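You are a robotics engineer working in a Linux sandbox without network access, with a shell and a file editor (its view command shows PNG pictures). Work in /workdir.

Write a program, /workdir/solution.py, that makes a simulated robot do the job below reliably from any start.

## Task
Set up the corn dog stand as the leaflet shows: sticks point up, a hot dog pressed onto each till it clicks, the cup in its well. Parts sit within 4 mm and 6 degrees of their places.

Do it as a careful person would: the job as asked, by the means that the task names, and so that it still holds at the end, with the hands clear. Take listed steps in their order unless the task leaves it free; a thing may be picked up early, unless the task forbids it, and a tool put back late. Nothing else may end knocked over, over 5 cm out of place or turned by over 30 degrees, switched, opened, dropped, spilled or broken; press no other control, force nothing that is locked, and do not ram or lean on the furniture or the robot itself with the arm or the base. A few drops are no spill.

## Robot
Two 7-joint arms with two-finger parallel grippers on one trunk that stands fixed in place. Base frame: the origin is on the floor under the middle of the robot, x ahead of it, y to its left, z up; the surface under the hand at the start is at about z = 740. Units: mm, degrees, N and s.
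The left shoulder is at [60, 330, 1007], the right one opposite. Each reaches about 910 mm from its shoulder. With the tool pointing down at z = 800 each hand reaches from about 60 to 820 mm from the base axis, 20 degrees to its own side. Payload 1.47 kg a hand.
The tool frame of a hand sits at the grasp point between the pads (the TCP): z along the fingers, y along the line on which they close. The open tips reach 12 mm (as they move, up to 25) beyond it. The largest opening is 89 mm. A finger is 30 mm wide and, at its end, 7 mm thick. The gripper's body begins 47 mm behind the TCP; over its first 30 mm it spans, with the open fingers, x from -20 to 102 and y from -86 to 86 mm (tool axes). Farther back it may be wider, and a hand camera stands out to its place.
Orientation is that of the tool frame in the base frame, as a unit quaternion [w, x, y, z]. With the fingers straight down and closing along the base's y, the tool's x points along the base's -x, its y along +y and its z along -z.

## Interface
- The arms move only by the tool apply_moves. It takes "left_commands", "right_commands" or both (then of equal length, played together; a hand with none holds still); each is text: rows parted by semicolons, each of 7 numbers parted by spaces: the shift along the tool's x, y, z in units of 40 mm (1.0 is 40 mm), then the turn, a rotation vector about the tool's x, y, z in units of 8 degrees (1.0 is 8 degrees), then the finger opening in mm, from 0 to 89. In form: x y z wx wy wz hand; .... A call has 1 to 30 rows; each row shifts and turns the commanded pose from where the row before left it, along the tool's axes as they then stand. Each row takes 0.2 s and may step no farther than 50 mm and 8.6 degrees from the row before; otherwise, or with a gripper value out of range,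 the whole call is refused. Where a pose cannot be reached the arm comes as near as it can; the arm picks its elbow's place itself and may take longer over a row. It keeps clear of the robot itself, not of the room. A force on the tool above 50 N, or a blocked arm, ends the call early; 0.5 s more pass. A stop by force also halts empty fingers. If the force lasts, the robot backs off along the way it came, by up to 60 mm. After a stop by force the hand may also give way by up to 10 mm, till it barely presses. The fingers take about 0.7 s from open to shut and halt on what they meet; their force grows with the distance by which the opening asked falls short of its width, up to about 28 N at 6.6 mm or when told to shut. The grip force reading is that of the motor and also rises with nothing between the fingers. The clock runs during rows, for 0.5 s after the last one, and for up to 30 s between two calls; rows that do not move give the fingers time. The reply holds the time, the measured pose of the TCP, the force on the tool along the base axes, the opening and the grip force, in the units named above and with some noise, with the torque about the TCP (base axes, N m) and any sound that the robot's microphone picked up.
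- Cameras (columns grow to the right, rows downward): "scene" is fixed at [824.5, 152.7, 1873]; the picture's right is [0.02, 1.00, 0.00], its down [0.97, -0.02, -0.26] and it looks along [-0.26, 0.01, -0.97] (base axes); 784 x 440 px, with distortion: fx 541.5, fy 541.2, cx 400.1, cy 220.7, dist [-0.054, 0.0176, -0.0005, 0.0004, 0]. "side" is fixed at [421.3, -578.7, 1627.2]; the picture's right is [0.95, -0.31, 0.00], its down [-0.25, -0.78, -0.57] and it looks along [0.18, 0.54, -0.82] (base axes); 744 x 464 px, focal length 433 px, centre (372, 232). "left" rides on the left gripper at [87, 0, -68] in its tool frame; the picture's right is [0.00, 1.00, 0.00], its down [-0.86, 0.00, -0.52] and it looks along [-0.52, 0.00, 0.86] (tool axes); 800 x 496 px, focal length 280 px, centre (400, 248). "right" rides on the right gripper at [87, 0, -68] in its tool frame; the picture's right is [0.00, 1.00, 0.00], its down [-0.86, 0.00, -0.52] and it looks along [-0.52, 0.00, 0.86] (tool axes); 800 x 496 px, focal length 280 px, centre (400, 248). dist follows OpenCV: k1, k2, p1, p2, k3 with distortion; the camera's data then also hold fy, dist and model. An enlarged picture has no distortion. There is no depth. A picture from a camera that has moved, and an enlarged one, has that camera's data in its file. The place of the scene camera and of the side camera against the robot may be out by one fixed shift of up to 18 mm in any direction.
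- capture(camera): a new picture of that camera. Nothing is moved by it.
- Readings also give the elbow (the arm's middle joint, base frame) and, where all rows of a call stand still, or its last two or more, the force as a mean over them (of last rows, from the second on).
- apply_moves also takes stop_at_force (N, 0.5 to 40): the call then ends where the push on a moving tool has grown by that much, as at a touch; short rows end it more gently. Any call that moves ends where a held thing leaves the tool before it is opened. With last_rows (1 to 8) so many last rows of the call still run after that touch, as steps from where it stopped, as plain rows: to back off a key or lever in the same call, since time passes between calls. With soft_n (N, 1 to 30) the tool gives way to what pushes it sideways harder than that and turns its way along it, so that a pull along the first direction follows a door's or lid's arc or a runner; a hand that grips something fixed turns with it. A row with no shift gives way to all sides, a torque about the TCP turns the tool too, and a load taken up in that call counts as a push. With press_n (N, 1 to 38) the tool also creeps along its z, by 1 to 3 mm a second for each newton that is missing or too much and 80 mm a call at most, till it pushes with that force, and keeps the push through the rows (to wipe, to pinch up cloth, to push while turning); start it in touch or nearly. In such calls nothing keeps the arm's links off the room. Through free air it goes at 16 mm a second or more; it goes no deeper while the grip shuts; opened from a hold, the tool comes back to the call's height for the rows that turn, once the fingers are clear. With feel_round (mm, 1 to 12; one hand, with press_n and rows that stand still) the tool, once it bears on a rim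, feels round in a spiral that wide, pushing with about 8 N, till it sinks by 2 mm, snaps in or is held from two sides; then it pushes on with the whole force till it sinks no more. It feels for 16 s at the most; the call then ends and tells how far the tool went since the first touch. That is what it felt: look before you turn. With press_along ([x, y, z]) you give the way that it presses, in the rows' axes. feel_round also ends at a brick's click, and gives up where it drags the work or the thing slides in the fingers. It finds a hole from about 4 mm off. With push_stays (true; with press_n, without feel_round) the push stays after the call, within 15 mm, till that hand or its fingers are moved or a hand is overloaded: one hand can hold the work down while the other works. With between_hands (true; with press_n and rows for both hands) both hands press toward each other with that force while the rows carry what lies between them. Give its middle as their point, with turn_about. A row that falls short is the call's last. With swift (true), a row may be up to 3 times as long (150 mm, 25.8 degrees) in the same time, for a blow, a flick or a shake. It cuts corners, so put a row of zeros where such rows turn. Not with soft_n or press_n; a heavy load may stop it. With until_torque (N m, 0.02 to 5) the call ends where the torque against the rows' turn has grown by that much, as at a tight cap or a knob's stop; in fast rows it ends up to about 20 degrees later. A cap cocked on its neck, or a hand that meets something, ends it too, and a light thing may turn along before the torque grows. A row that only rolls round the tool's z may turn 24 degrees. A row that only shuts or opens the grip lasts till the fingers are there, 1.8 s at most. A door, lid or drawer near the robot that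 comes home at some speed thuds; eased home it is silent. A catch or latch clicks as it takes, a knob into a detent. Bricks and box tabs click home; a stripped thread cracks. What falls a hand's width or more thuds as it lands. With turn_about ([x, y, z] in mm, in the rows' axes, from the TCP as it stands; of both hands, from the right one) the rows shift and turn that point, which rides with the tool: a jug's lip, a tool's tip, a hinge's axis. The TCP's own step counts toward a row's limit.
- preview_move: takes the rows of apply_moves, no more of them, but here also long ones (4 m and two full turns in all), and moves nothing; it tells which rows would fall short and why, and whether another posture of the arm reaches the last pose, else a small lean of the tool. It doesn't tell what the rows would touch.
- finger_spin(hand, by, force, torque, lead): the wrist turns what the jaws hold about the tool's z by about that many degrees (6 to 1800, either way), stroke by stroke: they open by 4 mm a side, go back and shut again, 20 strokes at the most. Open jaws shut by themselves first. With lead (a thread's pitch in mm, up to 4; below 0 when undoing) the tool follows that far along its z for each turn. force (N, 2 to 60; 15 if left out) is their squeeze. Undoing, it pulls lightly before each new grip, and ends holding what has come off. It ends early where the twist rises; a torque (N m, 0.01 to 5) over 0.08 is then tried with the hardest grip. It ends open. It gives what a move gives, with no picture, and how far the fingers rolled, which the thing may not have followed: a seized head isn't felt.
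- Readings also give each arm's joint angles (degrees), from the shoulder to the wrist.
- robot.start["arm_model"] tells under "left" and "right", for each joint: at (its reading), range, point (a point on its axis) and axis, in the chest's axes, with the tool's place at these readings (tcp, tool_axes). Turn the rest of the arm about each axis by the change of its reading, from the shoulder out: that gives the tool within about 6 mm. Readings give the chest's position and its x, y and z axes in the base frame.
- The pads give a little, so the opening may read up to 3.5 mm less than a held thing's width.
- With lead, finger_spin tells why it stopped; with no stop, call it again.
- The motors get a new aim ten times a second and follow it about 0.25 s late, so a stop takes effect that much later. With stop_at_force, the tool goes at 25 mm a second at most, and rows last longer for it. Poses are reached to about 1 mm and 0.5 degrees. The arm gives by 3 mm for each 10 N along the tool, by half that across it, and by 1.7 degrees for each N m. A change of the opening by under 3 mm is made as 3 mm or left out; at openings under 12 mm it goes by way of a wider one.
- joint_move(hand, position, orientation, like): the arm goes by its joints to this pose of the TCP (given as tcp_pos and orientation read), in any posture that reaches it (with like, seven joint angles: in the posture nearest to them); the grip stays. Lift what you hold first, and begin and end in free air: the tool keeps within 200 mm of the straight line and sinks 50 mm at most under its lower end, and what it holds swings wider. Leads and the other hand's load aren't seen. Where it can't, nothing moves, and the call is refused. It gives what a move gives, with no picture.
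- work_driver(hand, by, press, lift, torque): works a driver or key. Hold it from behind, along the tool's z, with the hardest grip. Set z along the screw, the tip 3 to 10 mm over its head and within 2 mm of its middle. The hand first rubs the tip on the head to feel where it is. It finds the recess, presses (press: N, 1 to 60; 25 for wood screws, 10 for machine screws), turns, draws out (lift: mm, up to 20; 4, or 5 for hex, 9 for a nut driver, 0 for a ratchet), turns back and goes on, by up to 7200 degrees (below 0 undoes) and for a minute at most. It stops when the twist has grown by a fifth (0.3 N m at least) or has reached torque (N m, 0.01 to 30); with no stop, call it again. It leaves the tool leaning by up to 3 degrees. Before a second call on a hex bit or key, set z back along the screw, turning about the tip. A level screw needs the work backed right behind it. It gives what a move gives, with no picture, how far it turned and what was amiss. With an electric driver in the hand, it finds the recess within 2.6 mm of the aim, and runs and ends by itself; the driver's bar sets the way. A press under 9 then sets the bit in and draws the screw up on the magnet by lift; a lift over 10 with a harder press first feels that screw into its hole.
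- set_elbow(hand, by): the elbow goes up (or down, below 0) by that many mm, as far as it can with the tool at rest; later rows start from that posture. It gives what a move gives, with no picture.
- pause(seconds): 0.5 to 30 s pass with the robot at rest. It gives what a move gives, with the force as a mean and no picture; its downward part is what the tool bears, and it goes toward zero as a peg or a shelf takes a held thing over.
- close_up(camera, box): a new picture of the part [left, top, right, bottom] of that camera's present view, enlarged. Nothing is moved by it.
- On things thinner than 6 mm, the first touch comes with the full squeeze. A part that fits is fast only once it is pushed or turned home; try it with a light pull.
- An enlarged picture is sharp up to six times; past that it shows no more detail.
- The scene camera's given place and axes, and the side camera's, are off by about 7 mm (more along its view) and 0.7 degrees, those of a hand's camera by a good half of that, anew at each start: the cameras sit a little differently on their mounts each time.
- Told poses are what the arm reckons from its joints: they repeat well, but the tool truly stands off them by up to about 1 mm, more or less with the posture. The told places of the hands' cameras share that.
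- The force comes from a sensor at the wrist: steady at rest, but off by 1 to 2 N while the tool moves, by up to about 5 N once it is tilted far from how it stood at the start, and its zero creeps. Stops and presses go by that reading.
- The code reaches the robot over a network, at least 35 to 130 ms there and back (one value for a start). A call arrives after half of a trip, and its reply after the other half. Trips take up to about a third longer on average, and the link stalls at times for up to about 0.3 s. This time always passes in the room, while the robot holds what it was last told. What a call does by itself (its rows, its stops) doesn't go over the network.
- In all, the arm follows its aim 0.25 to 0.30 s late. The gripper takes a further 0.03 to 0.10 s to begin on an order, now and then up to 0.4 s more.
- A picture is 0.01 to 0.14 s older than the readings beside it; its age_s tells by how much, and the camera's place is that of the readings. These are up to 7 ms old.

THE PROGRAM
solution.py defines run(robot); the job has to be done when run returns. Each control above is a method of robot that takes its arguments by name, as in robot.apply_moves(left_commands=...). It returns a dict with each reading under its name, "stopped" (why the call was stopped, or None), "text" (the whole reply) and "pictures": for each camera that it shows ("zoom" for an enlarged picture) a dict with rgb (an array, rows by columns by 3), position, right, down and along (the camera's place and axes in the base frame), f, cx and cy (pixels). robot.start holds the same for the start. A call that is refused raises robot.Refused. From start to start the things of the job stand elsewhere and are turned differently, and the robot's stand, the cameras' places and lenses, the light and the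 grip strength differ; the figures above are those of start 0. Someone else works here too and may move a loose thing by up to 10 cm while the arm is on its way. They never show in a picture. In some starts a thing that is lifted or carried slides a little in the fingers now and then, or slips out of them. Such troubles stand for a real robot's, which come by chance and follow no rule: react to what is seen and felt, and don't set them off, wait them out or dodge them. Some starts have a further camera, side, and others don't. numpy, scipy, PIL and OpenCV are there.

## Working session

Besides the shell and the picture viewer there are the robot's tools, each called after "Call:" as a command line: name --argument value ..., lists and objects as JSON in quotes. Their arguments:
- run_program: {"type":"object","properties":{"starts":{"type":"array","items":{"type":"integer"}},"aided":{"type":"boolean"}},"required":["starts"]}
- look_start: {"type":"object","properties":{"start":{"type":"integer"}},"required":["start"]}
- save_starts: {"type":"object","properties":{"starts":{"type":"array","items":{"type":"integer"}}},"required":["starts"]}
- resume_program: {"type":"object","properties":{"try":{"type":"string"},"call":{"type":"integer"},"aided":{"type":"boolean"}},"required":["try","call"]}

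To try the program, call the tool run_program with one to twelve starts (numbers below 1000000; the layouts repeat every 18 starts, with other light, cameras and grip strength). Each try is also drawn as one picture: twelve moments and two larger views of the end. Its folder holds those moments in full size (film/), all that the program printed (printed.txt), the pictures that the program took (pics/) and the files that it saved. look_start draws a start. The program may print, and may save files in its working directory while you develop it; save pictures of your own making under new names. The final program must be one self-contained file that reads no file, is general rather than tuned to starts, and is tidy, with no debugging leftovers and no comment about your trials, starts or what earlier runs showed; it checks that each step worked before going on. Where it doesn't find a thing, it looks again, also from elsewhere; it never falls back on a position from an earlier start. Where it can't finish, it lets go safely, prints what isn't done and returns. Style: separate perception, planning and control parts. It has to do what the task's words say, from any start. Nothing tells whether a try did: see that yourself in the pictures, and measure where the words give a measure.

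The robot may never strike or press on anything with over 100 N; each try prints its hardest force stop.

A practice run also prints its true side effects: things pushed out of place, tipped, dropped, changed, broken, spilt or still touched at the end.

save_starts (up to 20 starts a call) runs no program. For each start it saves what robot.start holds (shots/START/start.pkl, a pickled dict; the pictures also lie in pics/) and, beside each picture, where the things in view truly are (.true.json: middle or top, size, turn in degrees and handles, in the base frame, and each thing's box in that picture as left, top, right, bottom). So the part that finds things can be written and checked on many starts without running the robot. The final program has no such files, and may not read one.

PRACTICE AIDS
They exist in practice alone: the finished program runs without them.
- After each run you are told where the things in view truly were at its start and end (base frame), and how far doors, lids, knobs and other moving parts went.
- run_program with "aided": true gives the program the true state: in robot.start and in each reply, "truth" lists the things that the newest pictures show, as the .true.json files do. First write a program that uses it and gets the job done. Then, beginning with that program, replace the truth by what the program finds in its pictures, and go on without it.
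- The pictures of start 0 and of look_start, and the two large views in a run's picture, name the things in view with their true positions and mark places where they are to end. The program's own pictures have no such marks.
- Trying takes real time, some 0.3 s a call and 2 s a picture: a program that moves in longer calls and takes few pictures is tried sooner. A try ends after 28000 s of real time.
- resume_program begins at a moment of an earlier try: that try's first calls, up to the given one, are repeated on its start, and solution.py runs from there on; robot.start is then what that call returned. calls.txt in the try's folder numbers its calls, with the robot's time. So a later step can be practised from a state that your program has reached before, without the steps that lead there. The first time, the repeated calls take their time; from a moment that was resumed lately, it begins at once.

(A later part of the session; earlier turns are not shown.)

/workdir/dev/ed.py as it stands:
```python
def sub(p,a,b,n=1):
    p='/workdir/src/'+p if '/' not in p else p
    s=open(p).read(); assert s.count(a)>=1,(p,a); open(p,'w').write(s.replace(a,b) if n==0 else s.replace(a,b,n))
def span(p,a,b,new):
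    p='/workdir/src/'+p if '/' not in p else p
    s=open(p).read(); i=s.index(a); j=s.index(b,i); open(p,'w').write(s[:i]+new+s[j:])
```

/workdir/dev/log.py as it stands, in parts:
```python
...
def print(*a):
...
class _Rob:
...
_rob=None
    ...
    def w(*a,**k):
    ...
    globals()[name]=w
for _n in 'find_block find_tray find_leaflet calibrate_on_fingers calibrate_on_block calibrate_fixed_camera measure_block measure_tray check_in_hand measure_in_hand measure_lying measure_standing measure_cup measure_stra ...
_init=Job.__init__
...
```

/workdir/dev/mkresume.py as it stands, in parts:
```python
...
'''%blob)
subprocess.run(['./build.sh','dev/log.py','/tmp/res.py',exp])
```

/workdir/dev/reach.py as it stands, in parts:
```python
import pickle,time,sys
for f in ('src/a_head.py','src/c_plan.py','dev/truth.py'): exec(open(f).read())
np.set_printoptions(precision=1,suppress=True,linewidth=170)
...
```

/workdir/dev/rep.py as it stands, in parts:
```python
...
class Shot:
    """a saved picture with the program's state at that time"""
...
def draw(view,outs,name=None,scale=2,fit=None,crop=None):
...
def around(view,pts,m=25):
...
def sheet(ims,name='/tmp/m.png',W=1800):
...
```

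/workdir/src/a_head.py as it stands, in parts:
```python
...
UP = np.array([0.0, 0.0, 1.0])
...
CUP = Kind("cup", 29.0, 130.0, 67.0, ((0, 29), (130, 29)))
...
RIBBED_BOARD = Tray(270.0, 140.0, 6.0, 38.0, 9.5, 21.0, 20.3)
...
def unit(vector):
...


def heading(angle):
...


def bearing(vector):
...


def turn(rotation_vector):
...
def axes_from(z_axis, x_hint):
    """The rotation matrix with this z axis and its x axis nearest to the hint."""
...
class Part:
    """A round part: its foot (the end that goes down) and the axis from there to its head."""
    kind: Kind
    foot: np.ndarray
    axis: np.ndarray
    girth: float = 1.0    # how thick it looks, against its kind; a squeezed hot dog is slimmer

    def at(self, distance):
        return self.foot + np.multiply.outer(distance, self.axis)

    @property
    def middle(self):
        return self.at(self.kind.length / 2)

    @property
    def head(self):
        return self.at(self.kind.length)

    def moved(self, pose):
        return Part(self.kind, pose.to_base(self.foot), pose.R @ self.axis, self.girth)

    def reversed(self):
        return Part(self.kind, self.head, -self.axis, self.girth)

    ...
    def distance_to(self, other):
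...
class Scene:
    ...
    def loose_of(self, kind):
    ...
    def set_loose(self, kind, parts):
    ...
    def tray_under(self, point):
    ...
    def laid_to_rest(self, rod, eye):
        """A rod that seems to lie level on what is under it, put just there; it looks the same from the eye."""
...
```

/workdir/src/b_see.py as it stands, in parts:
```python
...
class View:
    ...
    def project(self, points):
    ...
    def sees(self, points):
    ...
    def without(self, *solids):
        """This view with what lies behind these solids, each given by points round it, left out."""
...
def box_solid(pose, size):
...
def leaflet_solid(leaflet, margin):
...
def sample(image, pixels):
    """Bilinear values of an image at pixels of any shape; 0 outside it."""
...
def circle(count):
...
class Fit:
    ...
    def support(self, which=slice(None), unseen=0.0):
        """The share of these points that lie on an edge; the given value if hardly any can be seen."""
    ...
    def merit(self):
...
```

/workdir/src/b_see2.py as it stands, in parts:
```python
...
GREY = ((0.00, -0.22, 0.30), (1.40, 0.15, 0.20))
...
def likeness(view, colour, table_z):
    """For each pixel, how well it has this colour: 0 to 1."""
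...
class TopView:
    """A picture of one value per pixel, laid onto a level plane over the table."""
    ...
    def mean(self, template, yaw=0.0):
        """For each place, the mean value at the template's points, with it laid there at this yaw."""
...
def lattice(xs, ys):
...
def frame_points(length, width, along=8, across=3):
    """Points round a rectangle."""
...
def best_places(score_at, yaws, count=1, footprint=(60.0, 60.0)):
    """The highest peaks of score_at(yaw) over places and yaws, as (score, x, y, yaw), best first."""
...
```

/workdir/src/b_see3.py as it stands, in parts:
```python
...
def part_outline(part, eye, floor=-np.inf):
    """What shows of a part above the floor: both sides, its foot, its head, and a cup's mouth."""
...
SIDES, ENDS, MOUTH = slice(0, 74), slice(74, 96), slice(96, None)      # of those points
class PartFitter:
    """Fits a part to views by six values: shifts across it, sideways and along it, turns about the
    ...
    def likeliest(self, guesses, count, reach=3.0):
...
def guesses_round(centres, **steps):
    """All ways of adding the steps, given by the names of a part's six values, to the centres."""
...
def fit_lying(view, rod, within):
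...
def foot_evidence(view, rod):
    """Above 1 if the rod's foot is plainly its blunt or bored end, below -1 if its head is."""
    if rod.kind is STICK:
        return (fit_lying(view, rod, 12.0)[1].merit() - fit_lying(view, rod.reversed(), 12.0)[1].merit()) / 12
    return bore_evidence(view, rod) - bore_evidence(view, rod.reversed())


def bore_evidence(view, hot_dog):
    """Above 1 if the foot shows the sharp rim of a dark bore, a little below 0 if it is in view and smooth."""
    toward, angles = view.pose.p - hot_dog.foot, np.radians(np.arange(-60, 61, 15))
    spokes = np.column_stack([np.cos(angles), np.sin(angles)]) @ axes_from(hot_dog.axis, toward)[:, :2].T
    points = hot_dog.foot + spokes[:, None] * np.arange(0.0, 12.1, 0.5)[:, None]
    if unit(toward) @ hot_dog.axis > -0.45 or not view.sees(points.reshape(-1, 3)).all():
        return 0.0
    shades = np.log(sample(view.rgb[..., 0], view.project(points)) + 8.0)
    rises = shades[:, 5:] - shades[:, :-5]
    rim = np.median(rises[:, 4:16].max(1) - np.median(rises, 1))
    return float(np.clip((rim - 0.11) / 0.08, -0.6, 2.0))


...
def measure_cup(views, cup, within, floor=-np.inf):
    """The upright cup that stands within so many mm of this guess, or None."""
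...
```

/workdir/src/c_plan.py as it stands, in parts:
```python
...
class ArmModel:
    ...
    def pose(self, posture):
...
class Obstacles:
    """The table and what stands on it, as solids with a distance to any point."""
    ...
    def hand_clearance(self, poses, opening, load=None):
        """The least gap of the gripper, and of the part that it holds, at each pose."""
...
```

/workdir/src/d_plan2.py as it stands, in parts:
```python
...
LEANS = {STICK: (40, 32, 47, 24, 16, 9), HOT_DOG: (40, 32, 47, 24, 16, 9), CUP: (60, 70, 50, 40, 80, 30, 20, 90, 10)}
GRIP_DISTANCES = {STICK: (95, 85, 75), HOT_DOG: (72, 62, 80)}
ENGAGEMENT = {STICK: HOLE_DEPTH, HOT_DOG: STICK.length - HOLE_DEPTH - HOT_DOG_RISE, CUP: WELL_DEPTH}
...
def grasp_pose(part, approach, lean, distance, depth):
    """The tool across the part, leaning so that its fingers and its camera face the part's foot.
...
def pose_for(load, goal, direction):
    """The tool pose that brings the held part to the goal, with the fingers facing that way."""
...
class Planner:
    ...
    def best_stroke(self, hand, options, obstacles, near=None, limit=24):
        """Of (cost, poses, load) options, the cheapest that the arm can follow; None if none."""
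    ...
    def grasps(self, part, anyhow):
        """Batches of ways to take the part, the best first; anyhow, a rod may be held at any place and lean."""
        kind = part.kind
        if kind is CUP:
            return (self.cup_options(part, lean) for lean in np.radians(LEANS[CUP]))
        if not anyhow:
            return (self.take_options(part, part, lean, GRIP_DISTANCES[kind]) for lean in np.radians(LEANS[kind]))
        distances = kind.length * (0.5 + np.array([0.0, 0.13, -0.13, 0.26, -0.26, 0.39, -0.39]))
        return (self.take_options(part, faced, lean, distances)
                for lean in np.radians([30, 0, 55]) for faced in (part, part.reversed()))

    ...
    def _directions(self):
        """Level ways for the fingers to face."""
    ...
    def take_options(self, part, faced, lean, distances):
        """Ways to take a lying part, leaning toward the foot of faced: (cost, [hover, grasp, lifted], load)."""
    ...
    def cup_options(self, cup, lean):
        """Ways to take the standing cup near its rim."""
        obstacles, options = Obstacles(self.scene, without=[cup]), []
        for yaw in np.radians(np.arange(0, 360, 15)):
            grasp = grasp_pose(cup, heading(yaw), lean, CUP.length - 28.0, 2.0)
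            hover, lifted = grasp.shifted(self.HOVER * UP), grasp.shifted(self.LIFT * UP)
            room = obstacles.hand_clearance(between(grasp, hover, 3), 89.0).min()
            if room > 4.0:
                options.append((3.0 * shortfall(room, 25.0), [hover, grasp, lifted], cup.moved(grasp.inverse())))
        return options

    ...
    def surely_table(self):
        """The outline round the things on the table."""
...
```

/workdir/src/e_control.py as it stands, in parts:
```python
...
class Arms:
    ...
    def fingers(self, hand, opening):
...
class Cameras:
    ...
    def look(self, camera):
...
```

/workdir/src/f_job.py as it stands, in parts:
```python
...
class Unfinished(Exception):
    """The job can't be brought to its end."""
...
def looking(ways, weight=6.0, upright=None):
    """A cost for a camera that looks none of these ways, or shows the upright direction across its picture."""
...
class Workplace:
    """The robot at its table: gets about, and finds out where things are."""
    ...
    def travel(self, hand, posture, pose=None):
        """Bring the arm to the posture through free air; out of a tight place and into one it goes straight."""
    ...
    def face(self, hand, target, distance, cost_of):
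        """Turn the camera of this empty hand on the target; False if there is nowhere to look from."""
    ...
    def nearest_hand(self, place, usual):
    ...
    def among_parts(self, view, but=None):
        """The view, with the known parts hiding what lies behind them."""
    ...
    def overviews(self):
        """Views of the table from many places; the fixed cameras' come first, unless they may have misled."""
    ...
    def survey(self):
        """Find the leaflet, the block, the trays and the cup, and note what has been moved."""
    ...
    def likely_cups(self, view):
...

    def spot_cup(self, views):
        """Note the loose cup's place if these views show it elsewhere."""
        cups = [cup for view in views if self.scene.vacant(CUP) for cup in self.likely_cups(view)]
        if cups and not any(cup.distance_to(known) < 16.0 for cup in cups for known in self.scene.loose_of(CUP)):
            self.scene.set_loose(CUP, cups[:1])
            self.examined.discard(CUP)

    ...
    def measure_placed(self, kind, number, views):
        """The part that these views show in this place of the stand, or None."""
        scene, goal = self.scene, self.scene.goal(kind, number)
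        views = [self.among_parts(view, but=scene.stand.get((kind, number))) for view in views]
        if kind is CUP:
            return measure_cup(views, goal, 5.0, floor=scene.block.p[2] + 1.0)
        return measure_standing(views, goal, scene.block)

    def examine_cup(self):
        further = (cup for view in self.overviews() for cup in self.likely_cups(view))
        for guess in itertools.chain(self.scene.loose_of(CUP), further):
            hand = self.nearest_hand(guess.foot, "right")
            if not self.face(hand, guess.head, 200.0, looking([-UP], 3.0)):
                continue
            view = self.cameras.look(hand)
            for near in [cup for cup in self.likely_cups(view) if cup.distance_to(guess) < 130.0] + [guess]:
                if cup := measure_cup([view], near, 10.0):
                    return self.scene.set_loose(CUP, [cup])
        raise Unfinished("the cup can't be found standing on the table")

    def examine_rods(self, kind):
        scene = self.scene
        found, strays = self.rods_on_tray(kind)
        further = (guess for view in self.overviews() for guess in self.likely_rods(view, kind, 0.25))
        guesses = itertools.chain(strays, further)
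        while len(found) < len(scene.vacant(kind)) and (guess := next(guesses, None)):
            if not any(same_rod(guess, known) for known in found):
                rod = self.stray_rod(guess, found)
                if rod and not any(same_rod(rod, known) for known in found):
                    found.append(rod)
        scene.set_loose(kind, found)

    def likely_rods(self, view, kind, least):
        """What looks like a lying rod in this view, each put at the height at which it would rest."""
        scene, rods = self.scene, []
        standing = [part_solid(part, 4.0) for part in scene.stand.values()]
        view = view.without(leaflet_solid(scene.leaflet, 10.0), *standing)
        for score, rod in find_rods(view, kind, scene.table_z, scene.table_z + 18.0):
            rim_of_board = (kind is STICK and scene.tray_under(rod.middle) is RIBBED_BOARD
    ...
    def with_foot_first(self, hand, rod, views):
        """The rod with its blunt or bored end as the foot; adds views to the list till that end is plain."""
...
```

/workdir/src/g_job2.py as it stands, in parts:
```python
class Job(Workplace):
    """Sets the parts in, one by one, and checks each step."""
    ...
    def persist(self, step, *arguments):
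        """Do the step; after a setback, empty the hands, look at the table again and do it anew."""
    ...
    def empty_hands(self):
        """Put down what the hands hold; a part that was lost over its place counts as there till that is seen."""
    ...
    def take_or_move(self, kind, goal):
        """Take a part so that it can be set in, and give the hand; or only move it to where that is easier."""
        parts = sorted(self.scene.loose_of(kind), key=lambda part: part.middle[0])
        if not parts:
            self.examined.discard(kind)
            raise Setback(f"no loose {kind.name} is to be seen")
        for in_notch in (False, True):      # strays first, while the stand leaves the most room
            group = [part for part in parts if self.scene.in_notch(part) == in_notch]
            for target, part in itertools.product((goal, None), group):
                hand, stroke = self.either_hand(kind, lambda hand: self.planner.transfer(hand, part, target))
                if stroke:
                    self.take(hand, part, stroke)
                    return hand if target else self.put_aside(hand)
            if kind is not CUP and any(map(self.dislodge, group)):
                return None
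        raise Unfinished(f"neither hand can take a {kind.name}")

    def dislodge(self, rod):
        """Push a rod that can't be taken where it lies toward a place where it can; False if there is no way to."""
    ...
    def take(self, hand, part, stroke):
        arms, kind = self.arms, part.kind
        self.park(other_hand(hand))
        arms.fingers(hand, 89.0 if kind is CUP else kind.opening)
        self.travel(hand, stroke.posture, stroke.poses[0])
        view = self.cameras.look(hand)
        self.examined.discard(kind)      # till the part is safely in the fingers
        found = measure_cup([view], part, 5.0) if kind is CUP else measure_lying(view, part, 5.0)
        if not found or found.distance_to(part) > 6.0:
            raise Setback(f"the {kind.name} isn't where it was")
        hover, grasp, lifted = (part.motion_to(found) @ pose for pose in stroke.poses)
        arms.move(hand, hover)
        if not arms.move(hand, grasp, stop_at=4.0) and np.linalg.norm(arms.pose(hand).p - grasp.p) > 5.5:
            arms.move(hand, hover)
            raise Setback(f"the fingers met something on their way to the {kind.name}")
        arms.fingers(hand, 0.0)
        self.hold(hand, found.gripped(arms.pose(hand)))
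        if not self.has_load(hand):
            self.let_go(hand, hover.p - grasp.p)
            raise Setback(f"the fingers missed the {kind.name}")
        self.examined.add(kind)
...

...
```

```bash
cd /workdir && cat > /tmp/e.py <<'E'
exec(open('dev/ed.py').read())
sub('a_head.py','''    def moved(self, pose):
        return Part(''','''    @property
    def stands(self):
        return self.axis[2] > 0.95

    def moved(self, pose):
        return Part(''')
s=open('src/b_see2.py').read().rstrip('\n')
s+='''


def find_fallen_cups(view, bare, table_z):
    """Where the cup may lie on its side, the likeliest place first; bare is the view without other grey things."""
    z, half = table_z + CUP.radius, CUP.length / 2
    grey = TopView(bare, likeness(view, GREY, table_z), z, 0.5)
    inside = lattice(np.linspace(8.0 - half, half - 8.0, 9), (-18.0, 0.0, 18.0))
    outside = frame_points(CUP.length + 36.0, 2 * CUP.radius + 30.0)
    found = []
    for score, x, y, yaw in best_places(lambda yaw: grey.mean(inside, yaw) - grey.mean(outside, yaw),
                                        np.radians(np.arange(0, 180, 5)), 6, (half, CUP.radius)):
        cup, fit = fit_fallen_cup([view], Part(CUP, np.array([x, y, z]) - half * heading(yaw), heading(yaw)))
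        found.append((score + fit.support(), cup))
    return [cup for score, cup in sorted(found, key=lambda pair: -pair[0]) if score > 0.9]
'''
open('src/b_see2.py','w').write(s)
sub('b_see3.py','''        return (fit_lying(view, rod, 12.0)[1].merit() - fit_lying(view, rod.reversed(), 12.0)[1].merit()) / 12
    return bore_evidence(view, rod) - bore_evidence(view, rod.reversed())
''','''        return (fit_lying(view, rod, 12.0)[1].merit() - fit_lying(view, rod.reversed(), 12.0)[1].merit()) / 12
    if rod.kind is CUP:
        return mouth_evidence(view, rod) - mouth_evidence(view, rod.reversed())
    return bore_evidence(view, rod) - bore_evidence(view, rod.reversed())


def mouth_evidence(view, cup):
    """Above 0 if the cup's head is dark inside, below 0 if it is in view and light."""
    spokes = circle(16) @ axes_from(cup.axis, UP)[:, :2].T
    end = cup.head + np.vstack([radius * spokes for radius in (8.0, 16.0, 23.0)])
    if unit(view.pose.p - cup.head) @ cup.axis < 0.45 or view.sees(end).mean() < 0.6:
        return 0.0
    wall = cup.at(np.linspace(10.0, CUP.length - 10.0, 12)) + CUP.radius * spokes[0]
    light, inner = (np.median(sample(view.rgb, view.project(points)).mean(1)) for points in (wall, end[view.sees(end)]))
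    return float(np.clip(np.log(light / inner) - 0.6, -0.9, 0.9))
''')
s=open('src/b_see3.py').read().rstrip('\n')
s+='''


def fit_fallen_cup(views, cup):
    """The cup that lies about where this guess does, with its head toward the last view's eye, and its fit."""
    cup = cup if (views[-1].pose.p - cup.middle) @ cup.axis > 0 else cup.reversed()
    fitter = PartFitter(views, cup, across=UP)
    starts = fitter.likeliest(guesses_round([np.zeros(6)], sideways=np.arange(-12.0, 12.1, 3.0),
                                            swing=np.radians(np.arange(-18, 19, 3))), 2, 4.0)
    starts = [fitter.fit([6.0, 10.0, 0.01, 0.2, 0.02, 0.001], (6, 3), starts)[1].values]
    starts = fitter.likeliest(guesses_round(starts, along=np.arange(-40.0, 40.1, 2.0)), 3)
    return fitter.fit([8.0, 10.0, 30.0, 0.2, 0.06, 0.001], (4, 3, 2, 2), starts)


def measure_fallen_cup(views, cup):
    found, fit = fit_fallen_cup(views, cup)
    return found if fit.support(SIDES) > 0.55 and fit.support(ENDS) > 0.45 else None
'''
open('src/b_see3.py','w').write(s)
sub('d_plan2.py','HOT_DOG: (72, 62, 80)}','HOT_DOG: (72, 62, 80), CUP: (102, 112, 120)}')
span('d_plan2.py','''        if kind is CUP:
            return (self.cup_options''','''        distances = kind.length''','''        if part.stands and kind is CUP:
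            return (self.cup_options(part, lean) for lean in np.radians(LEANS[CUP]))
        if not anyhow or kind is CUP:
            return (self.take_options(part, part, lean, GRIP_DISTANCES[kind]) for lean in np.radians(LEANS[kind]))
''')
sub('d_plan2.py','grasp_pose(cup, heading(yaw), lean, CUP.length - 28.0, 2.0)','grasp_pose(cup, heading(yaw), lean, GRIP_DISTANCES[CUP][0], 2.0)')
span('f_job.py','    def examine_cup(self):','    def examine_rods(self','''    def examine_cup(self):
        further = (cup for view in self.overviews() for cup in self.likely_cups(view) + self.likely_fallen_cups(view))
        for guess in itertools.chain(self.scene.loose_of(CUP), further):
            if cup := self.standing_cup(guess) if guess.stands else self.fallen_cup(guess):
                return self.scene.set_loose(CUP, [cup])
        raise Unfinished("the cup can't be found on the table")

    def standing_cup(self, guess):
        """The cup that stands near this guess; None if there is none."""
        hand = self.nearest_hand(guess.foot, "right")
        if not self.face(hand, guess.head, 200.0, looking([-UP], 3.0)):
            return None
        view = self.cameras.look(hand)
        near = [cup for cup in self.likely_cups(view) if cup.distance_to(guess) < 130.0] + [guess]
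        return next(filter(None, (measure_cup([view], cup, 10.0) for cup in near)), None)

    def fallen_cup(self, guess):
        """The cup that lies on its side near this guess; None if there is none."""
        hand = self.nearest_hand(guess.middle, "right")
        if not self.face(hand, guess.middle, 260.0, looking([-UP], upright=np.cross(UP, guess.axis))):
            return None
        views = [self.among_parts(self.cameras.look(hand), but=guess)]
        near = [cup for cup in self.likely_fallen_cups(views[0]) if np.linalg.norm(cup.middle - guess.middle) < 130.0]
        cup = next(filter(None, (measure_fallen_cup(views, cup) for cup in near + [guess])), None)
        if cup is None:
            return None
        cup = self.with_foot_first(hand, self.scene.laid_to_rest(cup, views[0].pose.p), views)
        return self.scene.laid_to_rest(cup, views[0].pose.p)

''')
sub('f_job.py','''    def spot_cup(self''','''    def likely_fallen_cups(self, view):
        scene = self.scene
        board = box_solid(scene.trays[RIBBED_BOARD], [RIBBED_BOARD.length + 10.0, RIBBED_BOARD.width + 10.0, 20.0])
        return find_fallen_cups(view, view.without(leaflet_solid(scene.leaflet, 8.0), board), scene.table_z)

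    def spot_cup(self''')
sub('g_job2.py','''            if kind is not CUP and any(map(self.dislodge, group)):''','''            if any(self.dislodge(part) for part in group if not part.stands):''')
sub('g_job2.py','89.0 if kind is CUP else kind.opening','89.0 if part.stands else kind.opening')
sub('g_job2.py','measure_cup([view], part, 5.0) if kind is CUP else','measure_cup([view], part, 5.0) if part.stands else')
sub('dev/log.py','measure_cup measure_stray','measure_cup measure_fallen_cup measure_stray')
E
python /tmp/e.py; cat > /tmp/a.py <<'E'
exec(open('dev/rep.py').read())
ims=[]
_f=fit_fallen_cup
def fit_fallen_cup(vs,c):
    r=_f(vs,c); print('    ',c.middle,np.round(np.degrees(bearing(c.axis))),'->',r[0].middle,np.round(np.degrees(bearing(r[0].axis))),'%.2f %.2f %.2f'%(r[1].support(),r[1].support(SIDES),r[1].support(ENDS))); return r
for n in (69,70,71,73,74,76):
    s=Shot('025_start114',n); v=s.view; t=time.time()
    cs=Workplace.likely_fallen_cups(s,v)
    print(n,[(c.middle,foot_evidence(v,c)) for c in cs],'%.1fs'%(time.time()-t))
    c=np.array([829,134,769.]); b=around(v,np.array([c]),90)
    ims.append(draw(v,[part_outline(c,v.pose.p) for c in cs],crop=b))
sheet(ims,W=1100)
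E
OMP_NUM_THREADS=1 python /tmp/a.py
```

```text
     [830. 144. 769.] 110.0 -> [832.3 133.2 766. ] 116.0 0.89 0.99 0.55
     [846. 192. 769.] 30.0 -> [875.4 190.6 768.7] -160.0 0.55 0.54 0.32
     [ 666. -384.  769.] 90.0 -> [ 653.3 -417.7  764.5] 89.0 0.59 0.55 0.45
     [ 432. -390.  769.] 90.0 -> [ 448.7 -423.4  772.1] 92.0 0.67 0.66 0.50
     [ 466. -338.  769.] 5.0 -> [ 488.4 -334.5  768.3] -157.0 0.34 0.36 0.27
     [ 470. -446.  769.] 0.0 -> [ 448.9 -458.4  771.9] -178.0 0.54 0.27 0.23
69 [(array([832.3, 133.2, 766. ]), 0.0), (array([ 448.7, -423.4,  772.1]), 0.0), (array([875.4, 190.6, 768.7]), 0.0), (array([ 653.3, -417.7,  764.5]), 0.0)] 1.4s
     [968. 218. 769.] 175.0 -> [966.7 212.1 768.2] 163.0 0.38 0.35 0.36
     [814. 152. 769.] 115.0 -> [828.2 137.5 770.5] 117.0 0.95 0.93 0.86
     [306. 304. 769.] 40.0 -> [307.8 314.9 766.5] 55.0 0.41 0.42 0.36
     [1006.  184.  769.] 90.0 -> [1000.3  186.6  766.6] 85.0 0.38 0.36 0.50
     [902. 222. 769.] 0.0 -> [896.9 219.6 774.7] -165.0 0.45 0.46 0.36
     [826. 198. 769.] 50.0 -> [815.8 190.9 765.6] 45.0 0.38 0.34 0.45
70 [(array([828.2, 137.5, 770.5]), 0.6829208135604858), (array([966.7, 212.1, 768.2]), -0.6615891456604004), (array([307.8, 314.9, 766.5]), 0.0)] 1.4s
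     [352.   6. 769.] 45.0 -> [360.4  -0.2 769.7] 63.0 0.23 0.28 0.23
     [360.  64. 769.] 95.0 -> [365.5  68.9 772.3] -90.0 0.71 0.67 0.81
     [368. -20. 769.] 5.0 -> [331.9 -29.3 767.2] -9.0 0.28 0.16 0.24
     [826. 140. 769.] 115.0 -> [828.5 132.4 770.7] 116.0 0.85 0.92 0.64
     [ 608. -190.  769.] 80.0 -> [ 595.7 -206.9  769. ] 78.0 0.70 0.70 0.89
     [838. 186. 769.] 50.0 -> [838.6 198.4 758.5] -116.0 0.43 0.35 0.25
71 [(array([828.5, 132.4, 770.7]), 0.0), (array([365.5,  68.9, 772.3]), 0.0), (array([ 595.7, -206.9,  769. ]), 0.0), (array([360.4,  -0.2, 769.7]), 0.0)] 1.4s
     [826. 144. 769.] 120.0 -> [829.7 133.3 768.1] 116.0 0.92 0.91 0.82
     [850. 186. 769.] 30.0 -> [865.5 180.1 774. ] -157.0 0.47 0.36 0.23
     [502. 314. 769.] 10.0 -> [496.4 304.5 771.9] 11.0 0.78 0.93 0.85
     [754.  16. 769.] 55.0 -> [740.2  -6.3 770.5] 45.0 0.42 0.33 0.44
     [784.   4. 769.] 80.0 -> [775.6  -6.8 768.1] 78.0 0.71 0.70 0.89
     [496. 282. 769.] 50.0 -> [490.2 284.9 765. ] 33.0 0.52 0.40 0.50
73 [(array([829.7, 133.3, 768.1]), 0.0), (array([496.4, 304.5, 771.9]), 0.0), (array([775.6,  -6.8, 768.1]), 0.0), (array([865.5, 180.1, 774. ]), 0.0)] 1.4s
     [370. -54. 769.] 95.0 -> [364.3 -69.  765.5] -89.0 0.70 0.76 0.55
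     [ 344. -108.  769.] 5.0 -> [ 323.7 -102.6  770.9] 22.0 0.32 0.19 0.27
     [336.  -8. 769.] 0.0 -> [323.2   0.6 773.6] -16.0 0.33 0.26 0.35
     [826. 148. 769.] 115.0 -> [842.2 135.5 771.7] -77.0 0.52 0.42 0.59
     [874. 558. 769.] 60.0 -> [884.3 559.8 766.8] -118.0 0.54 0.70 0.27
     [340. -58. 769.] 60.0 -> [318.9 -91.  768. ] 67.0 0.26 0.18 0.45
74 [(array([364.3, -69. , 765.5]), 0.0), (array([842.2, 135.5, 771.7]), 0.0), (array([884.3, 559.8, 766.8]), -0.5992034077644348)] 1.4s
     [816. 168. 769.] 110.0 -> [832.5 140.8 767.7] -51.0 0.51 0.45 0.64
     [780. 180. 769.] 30.0 -> [825.  201.2 761.3] -148.0 0.32 0.18 0.36
     [846. 198. 769.] 5.0 -> [836.5 191.9 764.9] 172.0 0.57 0.30 0.77
     [ 670. -384.  769.] 90.0 -> [ 662.  -414.3  763.4] 92.0 0.65 0.51 0.59
     [752.  10. 769.] 100.0 -> [742.2  24.9 769.4] -76.0 0.65 0.70 0.67
     [722.   4. 769.] 140.0 -> [726.9  12.5 764.8] -47.0 0.55 0.58 0.77
76 [(array([832.5, 140.8, 767.7]), 0.0), (array([ 662. , -414.3,  763.4]), 0.0), (array([742.2,  24.9, 769.4]), 0.0), (array([836.5, 191.9, 764.9]), 0.0), (array([726.9,  12.5, 764.8]), 0.0)] 1.4s
```

View /tmp/m.png

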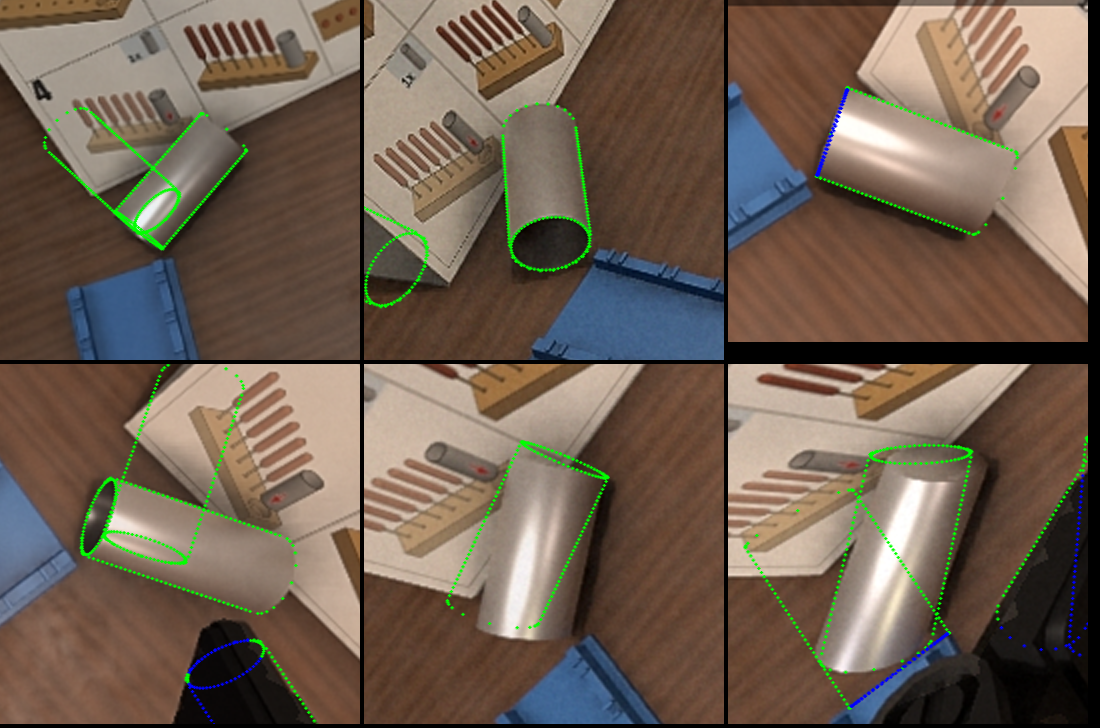

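```bash
cd /workdir && cat > /tmp/e.py <<'E'
exec(open('dev/ed.py').read())
span('b_see3.py','def fit_fallen_cup','def measure_fallen_cup','''def fit_fallen_cup(views, cup):
    """The cup that lies about where this guess does, with its head toward the last view's eye, and its fit."""
    cup = cup if (views[-1].pose.p - cup.middle) @ cup.axis > 0 else cup.reversed()
    fitter = PartFitter(views, cup, across=UP)
    starts = fitter.likeliest(guesses_round([np.zeros(6)], sideways=np.arange(-12.0, 12.1, 3.0),
                                            swing=np.radians(np.arange(-15, 16, 3))), 8)
    starts = [fitter.fit([4.0, 10.0, 0.01, 0.2, 0.02, 0.001], (4, 2), [start])[1].values for start in starts]
    starts = [fitter.likeliest(guesses_round([start], along=np.arange(-36.0, 36.1, 3.0)), 1)[0] for start in starts]
    return fitter.fit([8.0, 10.0, 30.0, 0.2, 0.06, 0.001], (3, 2, 2), starts)


''')
sub('b_see2.py','found.append((score + fit.support(), cup))','found.append((score + fit.merit() / 100, cup))')
sub('b_see2.py','if score > 0.9]','if score > 0.7]')
E
python /tmp/e.py; sed -i "s/'%.2f %.2f %.2f'%(r\[1\].support(),/'%d %.2f %.2f'%(r[1].merit(),/" /tmp/a.py; OMP_NUM_THREADS=1 python /tmp/a.py
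cat > dev/cuphook.py <<'E'


# ---- development: tip the cup over on purpose, several times, to practise the recovery ----
def _do(self):
    self.persist(self.get_bearings)
    r=np.random.default_rng(int(_rob.start['pictures']['scene']['rgb'].sum())%100000)
    for k in range(_ROUNDS):
        hand=self.persist(self.fetch,CUP,0)
        self.persist(lambda: None)
        for _ in range(60):
            hull=self.planner.surely_table()[:,0]; w=r.dirichlet(np.ones(len(hull))*0.4); xy=w@hull
            ax=turn(heading(r.uniform(0,6.3))*np.radians(r.uniform(35,80)))@UP
            mid=np.array([*xy,740+r.uniform(105,140)]); goal=Part(CUP,mid-65*ax,ax)
            if xy[0]<540 or any(self.scene.tray_under(mid) is t for t in _AVOID): continue
            ob=Obstacles(self.scene); opts=[]
            for d in self.planner._directions():
                p=pose_for(self.loads[hand],goal,d)
                if ob.hand_clearance([p],89.0,self.loads[hand])[0]>15: opts.append((0.0,[p],None))
            st=self.planner.best_stroke(hand,opts,ob) if opts else None
            if not st: continue
            try: self.travel(hand,st.posture,st.poses[0])
            except NoWay: continue
            break
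        print('!! DROP cup',mid); self.arms.fingers(hand,89.0); _rob.r.pause(seconds=6)
        self.empty_hands(); self.survey()
        for v in itertools.islice(self.overviews(),_VIEWS): pass
    self.persist(self.set_in,CUP,0)
Job.do=_do
_ROUNDS=4; _VIEWS=3; _AVOID=[]
E
./build.sh dev/log.py dev/cuphook.py
```

```text
     [830. 144. 769.] 110.0 -> [831.6 134.6 765.9] 114.0 120 0.97 0.55
     [846. 192. 769.] 30.0 -> [874.  190.8 771.6] -159.0 12 0.50 0.45
     [ 666. -384.  769.] 90.0 -> [ 653.4 -416.1  764.4] 90.0 26 0.57 0.45
     [ 432. -390.  769.] 90.0 -> [ 448.7 -423.4  772.1] 92.0 54 0.66 0.50
     [ 466. -338.  769.] 5.0 -> [ 489.1 -336.6  769.9] -161.0 -34 0.28 0.45
     [ 470. -446.  769.] 0.0 -> [ 449.9 -458.4  774. ] -179.0 -16 0.31 0.77
69 [(array([831.6, 134.6, 765.9]), 0.0), (array([ 448.7, -423.4,  772.1]), 0.0)] 2.4s
     [968. 218. 769.] 175.0 -> [937.4 209.3 772.9] 177.0 14 0.59 0.36
     [814. 152. 769.] 115.0 -> [828.2 137.5 770.5] 117.0 142 0.95 0.86
     [306. 304. 769.] 40.0 -> [323.8 328.7 765.6] 45.0 7 0.59 0.45
     [1006.  184.  769.] 90.0 -> [1000.2  186.8  766.7] 85.0 -42 0.35 0.50
     [902. 222. 769.] 0.0 -> [880.2 216.9 773.9] -167.0 10 0.51 0.50
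     [826. 198. 769.] 50.0 -> [794.6 172.5 767. ] 45.0 -20 0.36 0.50
70 [(array([828.2, 137.5, 770.5]), 0.6829208135604858), (array([937.4, 209.3, 772.9]), -0.8999999761581421)] 2.4s
     [352.   6. 769.] 45.0 -> [321.5  -7.8 771.1] 60.0 -45 0.27 0.18
     [360.  64. 769.] 95.0 -> [365.5  68.9 772.3] -90.0 33 0.69 0.81
     [368. -20. 769.] 5.0 -> [383.5 -11.9 763. ] 2.0 -28 0.24 0.41
     [826. 140. 769.] 115.0 -> [828.5 132.1 770.9] 117.0 68 0.92 0.64
     [ 608. -190.  769.] 80.0 -> [ 606.1 -202.7  773.4] 87.0 28 0.81 0.58
     [838. 186. 769.] 50.0 -> [830.2 196.  768.5] -123.0 -22 0.45 0.44
71 [(array([828.5, 132.1, 770.9]), 0.0), (array([365.5,  68.9, 772.3]), 0.0)] 2.4s
     [826. 144. 769.] 120.0 -> [829.7 133.3 768.1] 116.0 130 0.91 0.82
     [850. 186. 769.] 30.0 -> [867.2 178.4 768.4] -158.0 0 0.38 0.41
     [502. 314. 769.] 10.0 -> [496.  305.1 769.7] 11.0 48 0.93 0.77
     [754.  16. 769.] 55.0 -> [734.9  -5.7 769.4] 63.0 14 0.91 0.29
     [784.   4. 769.] 80.0 -> [777.4  -7.6 764.1] 78.0 24 0.68 0.80
     [496. 282. 769.] 50.0 -> [490.6 286.8 768.9] 34.0 -11 0.35 0.57
73 [(array([829.7, 133.3, 768.1]), 0.0), (array([496. , 305.1, 769.7]), 0.0)] 2.4s
     [370. -54. 769.] 95.0 -> [364.7 -69.4 766.7] -89.0 31 0.76 0.55
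     [ 344. -108.  769.] 5.0 -> [ 322.5 -106.8  766.1] 3.0 -18 0.47 0.33
     [336.  -8. 769.] 0.0 -> [320.8  -9.8 766.3] 4.0 -19 0.30 0.91
     [826. 148. 769.] 115.0 -> [827.8 135.9 772.2] -64.0 58 0.85 0.64
     [874. 558. 769.] 60.0 -> [893.6 574.7 777.2] -120.0 14 0.83 0.27
     [340. -58. 769.] 60.0 -> [343.4 -54.6 775.3] 67.0 -21 0.25 0.64
74 [(array([364.7, -69.4, 766.7]), 0.0), (array([827.8, 135.9, 772.2]), 0.0)] 2.3s
     [816. 168. 769.] 110.0 -> [826.8 135.2 771.4] -64.0 120 0.97 0.86
     [780. 180. 769.] 30.0 -> [801.9 196.3 775.8] -136.0 -44 0.30 0.44
     [846. 198. 769.] 5.0 -> [836.1 190.3 764.8] 171.0 16 0.27 0.64
     [ 670. -384.  769.] 90.0 -> [ 662.3 -418.7  757.1] 92.0 36 0.61 0.41
     [752.  10. 769.] 100.0 -> [742.7  23.2 770.7] -75.0 21 0.81 0.56
     [722.   4. 769.] 140.0 -> [727.1  12.7 767.2] -49.0 7 0.40 0.73
76 [(array([826.8, 135.2, 771.4]), 0.0), (array([ 662.3, -418.7,  757.1]), 0.0)] 2.3s
2686 solution.py
```

Call:
run_program --starts '[1,2,3,4]' --aided true

```text
start 1: the program ran to its end; ended at 452 s after 205 calls; force stops 0; side effects: none; picture: runs/026_start1/film.png
truly, at the start (base frame, mm): skewer block middle [721.0, 38.0, 758.0], turned -73.0 degrees; pointed stick middle [593.0, 342.0, 761.0], turned 178.0 degrees; pointed stick middle [636.0, 340.0, 761.0], turned 178.0 degrees; pointed stick middle [679.0, 339.0, 761.0], turned 178.0 degrees; pointed stick middle [722.0, 337.0, 761.0], turned 178.0 degrees; pointed stick middle [765.0, 336.0, 761.0], turned 178.0 degrees; pointed stick middle [808.0, 334.0, 761.0], turned 178.0 degrees; dipping cup middle [511.0, -111.0, 805.0], turned -170.0 degrees; hot dog middle [573.0, -246.0, 760.0], turned -176.0 degrees; hot dog middle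 [616.0, -245.0, 760.0], turned -176.0 degrees; hot dog middle [659.0, -244.0, 760.0], turned -176.0 degrees; hot dog middle [702.0, -243.0, 760.0], turned -176.0 degrees; hot dog middle [745.0, -242.0, 760.0], turned -176.0 degrees; hot dog middle [788.0, -241.0, 760.0], turned -176.0 degrees; ribbed board middle [681.0, -243.0, 750.0], turned -89.0 degrees
truly, at the end (base frame, mm): skewer block middle [721.0, 38.0, 758.0], turned -73.0 degrees; pointed stick middle [593.0, 342.0, 761.0], turned 178.0 degrees; pointed stick middle [636.0, 340.0, 761.0], turned 178.0 degrees; pointed stick middle [679.0, 339.0, 761.0], turned 178.0 degrees; pointed stick middle [722.0, 337.0, 761.0], turned 178.0 degrees; pointed stick middle [765.0, 336.0, 761.0], turned 178.0 degrees; pointed stick middle [807.0, 334.0, 761.0], turned 178.0 degrees; dipping cup middle [725.0, -259.0, 793.0], turned -179.0 degrees; hot dog middle [573.0, -246.0, 760.0], turned -179.0 degrees; hot dog middle [617.0, -244.0, 760.0], turned 1.0 degrees; hot dog middle [659.0, -269.0, 760.0], turned -89.0 degrees; hot dog middle [702.0, -243.0, 760.0], turned 154.0 degrees; hot dog middle [746.0, -242.0, 761.0], turned 2.0 degrees; hot dog middle [788.0, -241.0, 760.0], turned -179.0 degrees; muffin middle [525.0, -830.0, 756.0], turned -40.0 degrees
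92 !! DROP cup [ 612.6 -270.2  870.7]
158 !! DROP cup [651.6 -79.8 862.8]
222 !! DROP cup [ 728.4 -254.   857.6]
263 SHOVE cup left [797.1 348.7 769. ] [-29.    1.4   0. ] [ 58.7  -2.8 -80.9]
332 SHOVE cup left [795.9 345.4 769. ] [-29.    1.2   0. ] [ 58.7  -2.5 -80.9]
382 SHOVE cup left [796.5 341.8 769. ] [ 2.4 53.9  0. ] [ 30.9  -1.4 -95.1]
452 Not finished: neither hand can take a cup. Not set in: 6 stick(s), 6 hot dog(s), 1 cup(s); not pressed home: 0

start 2: the program ran to its end; ended at 305 s after 137 calls; force stops 0; side effects: none; picture: runs/026_start2/film.png
truly, at the start (base frame, mm): skewer block middle [531.0, -86.0, 758.0], turned 1.0 degrees; pointed stick middle [415.0, 245.0, 761.0], turned 180.0 degrees; pointed stick middle [458.0, 245.0, 761.0], turned 180.0 degrees; pointed stick middle [501.0, 245.0, 761.0], turned 180.0 degrees; pointed stick middle [544.0, 245.0, 761.0], turned 180.0 degrees; pointed stick middle [587.0, 245.0, 761.0], turned 180.0 degrees; pointed stick middle [630.0, 244.0, 761.0], turned 180.0 degrees; dipping cup middle [705.0, -294.0, 805.0], turned -167.0 degrees; hot dog middle [368.0, -350.0, 760.0], turned -179.0 degrees; hot dog middle [411.0, -351.0, 760.0], turned -179.0 degrees; hot dog middle [454.0, -352.0, 760.0], turned -179.0 degrees; hot dog middle [497.0, -353.0, 760.0], turned -179.0 degrees; hot dog middle [540.0, -354.0, 760.0], turned -179.0 degrees; hot dog middle [583.0, -355.0, 760.0], turned -179.0 degrees; ribbed board middle [476.0, -353.0, 750.0], turned -91.0 degrees; stick rest middle [523.0, 245.0, 751.0], turned -90.0 degrees
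truly, at the end (base frame, mm): skewer block middle [531.0, -86.0, 758.0], turned 1.0 degrees; pointed stick middle [415.0, 245.0, 761.0], turned 180.0 degrees; pointed stick middle [458.0, 245.0, 761.0], turned 180.0 degrees; pointed stick middle [501.0, 245.0, 761.0], turned 180.0 degrees; pointed stick middle [544.0, 245.0, 761.0], turned 180.0 degrees; pointed stick middle [587.0, 245.0, 761.0], turned 180.0 degrees; pointed stick middle [630.0, 244.0, 761.0], turned 180.0 degrees; dipping cup middle [672.0, -164.0, 769.0], turned 92.0 degrees; hot dog middle [368.0, -350.0, 760.0], turned -179.0 degrees; hot dog middle [411.0, -351.0, 760.0], turned -179.0 degrees; hot dog middle [454.0, -352.0, 760.0], turned -179.0 degrees; hot dog middle [496.0, -354.0, 760.0], turned -179.0 degrees; hot dog middle [540.0, -354.0, 761.0], turned -1.0 degrees; hot dog middle [583.0, -356.0, 760.0], turned -179.0 degrees; muffin middle [375.0, -880.0, 756.0], turned -40.0 degrees; muffin middle [460.0, -870.0, 756.0], turned 10.0 degrees
92 !! DROP cup [558.5  82.  845.1]
149 !! DROP cup [ 548.4 -294.1  873.2]
198 SHOVE cup right [ 576.4 -164.4  769. ] [-29.   -0.8   0. ] [  -0.   -0. -100.]
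244 SHOVE cup right [ 551.1 -164.8  769. ] [124.    2.9   0. ] [   0.    0. -100.]
305 Not finished: neither hand can take a cup. Not set in: 6 stick(s), 6 hot dog(s), 1 cup(s); not pressed home: 0

start 3: the program ran to its end; ended at 196 s after 104 calls; force stops 0; side effects: none; picture: runs/026_start3/film.png
truly, at the start (base frame, mm): skewer block middle [469.0, -47.0, 758.0], turned -121.0 degrees; pointed stick middle [423.0, 311.0, 761.0], turned 158.0 degrees; pointed stick middle [463.0, 295.0, 761.0], turned 158.0 degrees; pointed stick middle [503.0, 278.0, 761.0], turned 158.0 degrees; pointed stick middle [543.0, 262.0, 761.0], turned 158.0 degrees; pointed stick middle [583.0, 246.0, 761.0], turned 158.0 degrees; pointed stick middle [622.0, 230.0, 761.0], turned 158.0 degrees; dipping cup middle [667.0, -65.0, 805.0], turned -75.0 degrees; hot dog middle [428.0, -387.0, 760.0], turned -162.0 degrees; hot dog middle [470.0, -375.0, 760.0], turned -162.0 degrees; hot dog middle [511.0, -363.0, 760.0], turned -162.0 degrees; hot dog middle [553.0, -352.0, 760.0], turned -162.0 degrees; hot dog middle [594.0, -340.0, 760.0], turned -162.0 degrees; hot dog middle [635.0, -328.0, 760.0], turned -162.0 degrees; ribbed board middle [532.0, -358.0, 750.0], turned -74.0 degrees; stick rest middle [523.0, 270.0, 751.0], turned -112.0 degrees
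truly, at the end (base frame, mm): skewer block middle [469.0, -47.0, 758.0], turned -121.0 degrees; pointed stick middle [423.0, 311.0, 761.0], turned 158.0 degrees; pointed stick middle [463.0, 295.0, 761.0], turned 158.0 degrees; pointed stick middle [503.0, 278.0, 761.0], turned 158.0 degrees; pointed stick middle [543.0, 262.0, 761.0], turned 158.0 degrees; pointed stick middle [583.0, 246.0, 761.0], turned 158.0 degrees; pointed stick middle [625.0, 235.0, 761.0], turned 159.0 degrees; dipping cup middle [968.0, 215.0, 769.0], turned 177.0 degrees; hot dog middle [428.0, -387.0, 760.0], turned -162.0 degrees; hot dog middle [470.0, -375.0, 760.0], turned -162.0 degrees; hot dog middle [511.0, -363.0, 760.0], turned -162.0 degrees; hot dog middle [553.0, -352.0, 760.0], turned -162.0 degrees; hot dog middle [594.0, -340.0, 760.0], turned -162.0 degrees; hot dog middle [635.0, -328.0, 760.0], turned -162.0 degrees; muffin middle [375.0, -930.0, 756.0], turned -40.0 degrees
93 !! DROP cup [ 557.4 -229.1  869. ]
145 !! DROP cup [647.7 151.6 861.9]
196 Not finished: neither hand can take a cup. Not set in: 6 stick(s), 6 hot dog(s), 1 cup(s); not pressed home: 0

start 4: the program ran to its end; ended at 140 s after 75 calls; force stops 0; side effects: none; picture: runs/026_start4/film.png
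truly, at the start (base frame, mm): skewer block middle [652.0, 105.0, 758.0], turned 2.0 degrees; pointed stick middle [581.0, 371.0, 761.0], turned -173.0 degrees; pointed stick middle [624.0, 376.0, 761.0], turned -173.0 degrees; pointed stick middle [667.0, 381.0, 761.0], turned -173.0 degrees; pointed stick middle [710.0, 386.0, 761.0], turned -173.0 degrees; pointed stick middle [752.0, 391.0, 761.0], turned -173.0 degrees; pointed stick middle [795.0, 396.0, 761.0], turned -173.0 degrees; dipping cup middle [767.0, -48.0, 805.0], turned 85.0 degrees; hot dog middle [487.0, -195.0, 760.0], turned -173.0 degrees; hot dog middle [530.0, -192.0, 760.0], turned -173.0 degrees; hot dog middle [573.0, -188.0, 760.0], turned -173.0 degrees; hot dog middle [616.0, -185.0, 760.0], turned -173.0 degrees; hot dog middle [659.0, -181.0, 760.0], turned -173.0 degrees; hot dog middle [702.0, -178.0, 760.0], turned -173.0 degrees; ribbed board middle [594.0, -186.0, 750.0], turned -85.0 degrees
truly, at the end (base frame, mm): skewer block middle [652.0, 105.0, 758.0], turned 2.0 degrees; pointed stick middle [581.0, 371.0, 761.0], turned -173.0 degrees; pointed stick middle [624.0, 376.0, 761.0], turned -173.0 degrees; pointed stick middle [667.0, 381.0, 761.0], turned -173.0 degrees; pointed stick middle [710.0, 386.0, 761.0], turned -173.0 degrees; pointed stick middle [752.0, 391.0, 761.0], turned -173.0 degrees; pointed stick middle [795.0, 396.0, 761.0], turned -173.0 degrees; dipping cup middle [558.0, 107.0, 804.0], turned 2.0 degrees; hot dog middle [487.0, -195.0, 760.0], turned -173.0 degrees; hot dog middle [530.0, -192.0, 760.0], turned -173.0 degrees; hot dog middle [573.0, -188.0, 760.0], turned -173.0 degrees; hot dog middle [616.0, -185.0, 760.0], turned -173.0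 degrees; hot dog middle [659.0, -181.0, 760.0], turned -173.0 degrees; hot dog middle [702.0, -178.0, 760.0], turned -173.0 degrees; muffin middle [525.0, -830.0, 756.0], turned -40.0 degrees
95 !! DROP cup [559.8 115.4 875.1]
140 Not finished: neither hand can take a cup. Not set in: 6 stick(s), 6 hot dog(s), 1 cup(s); not pressed home: 0
```

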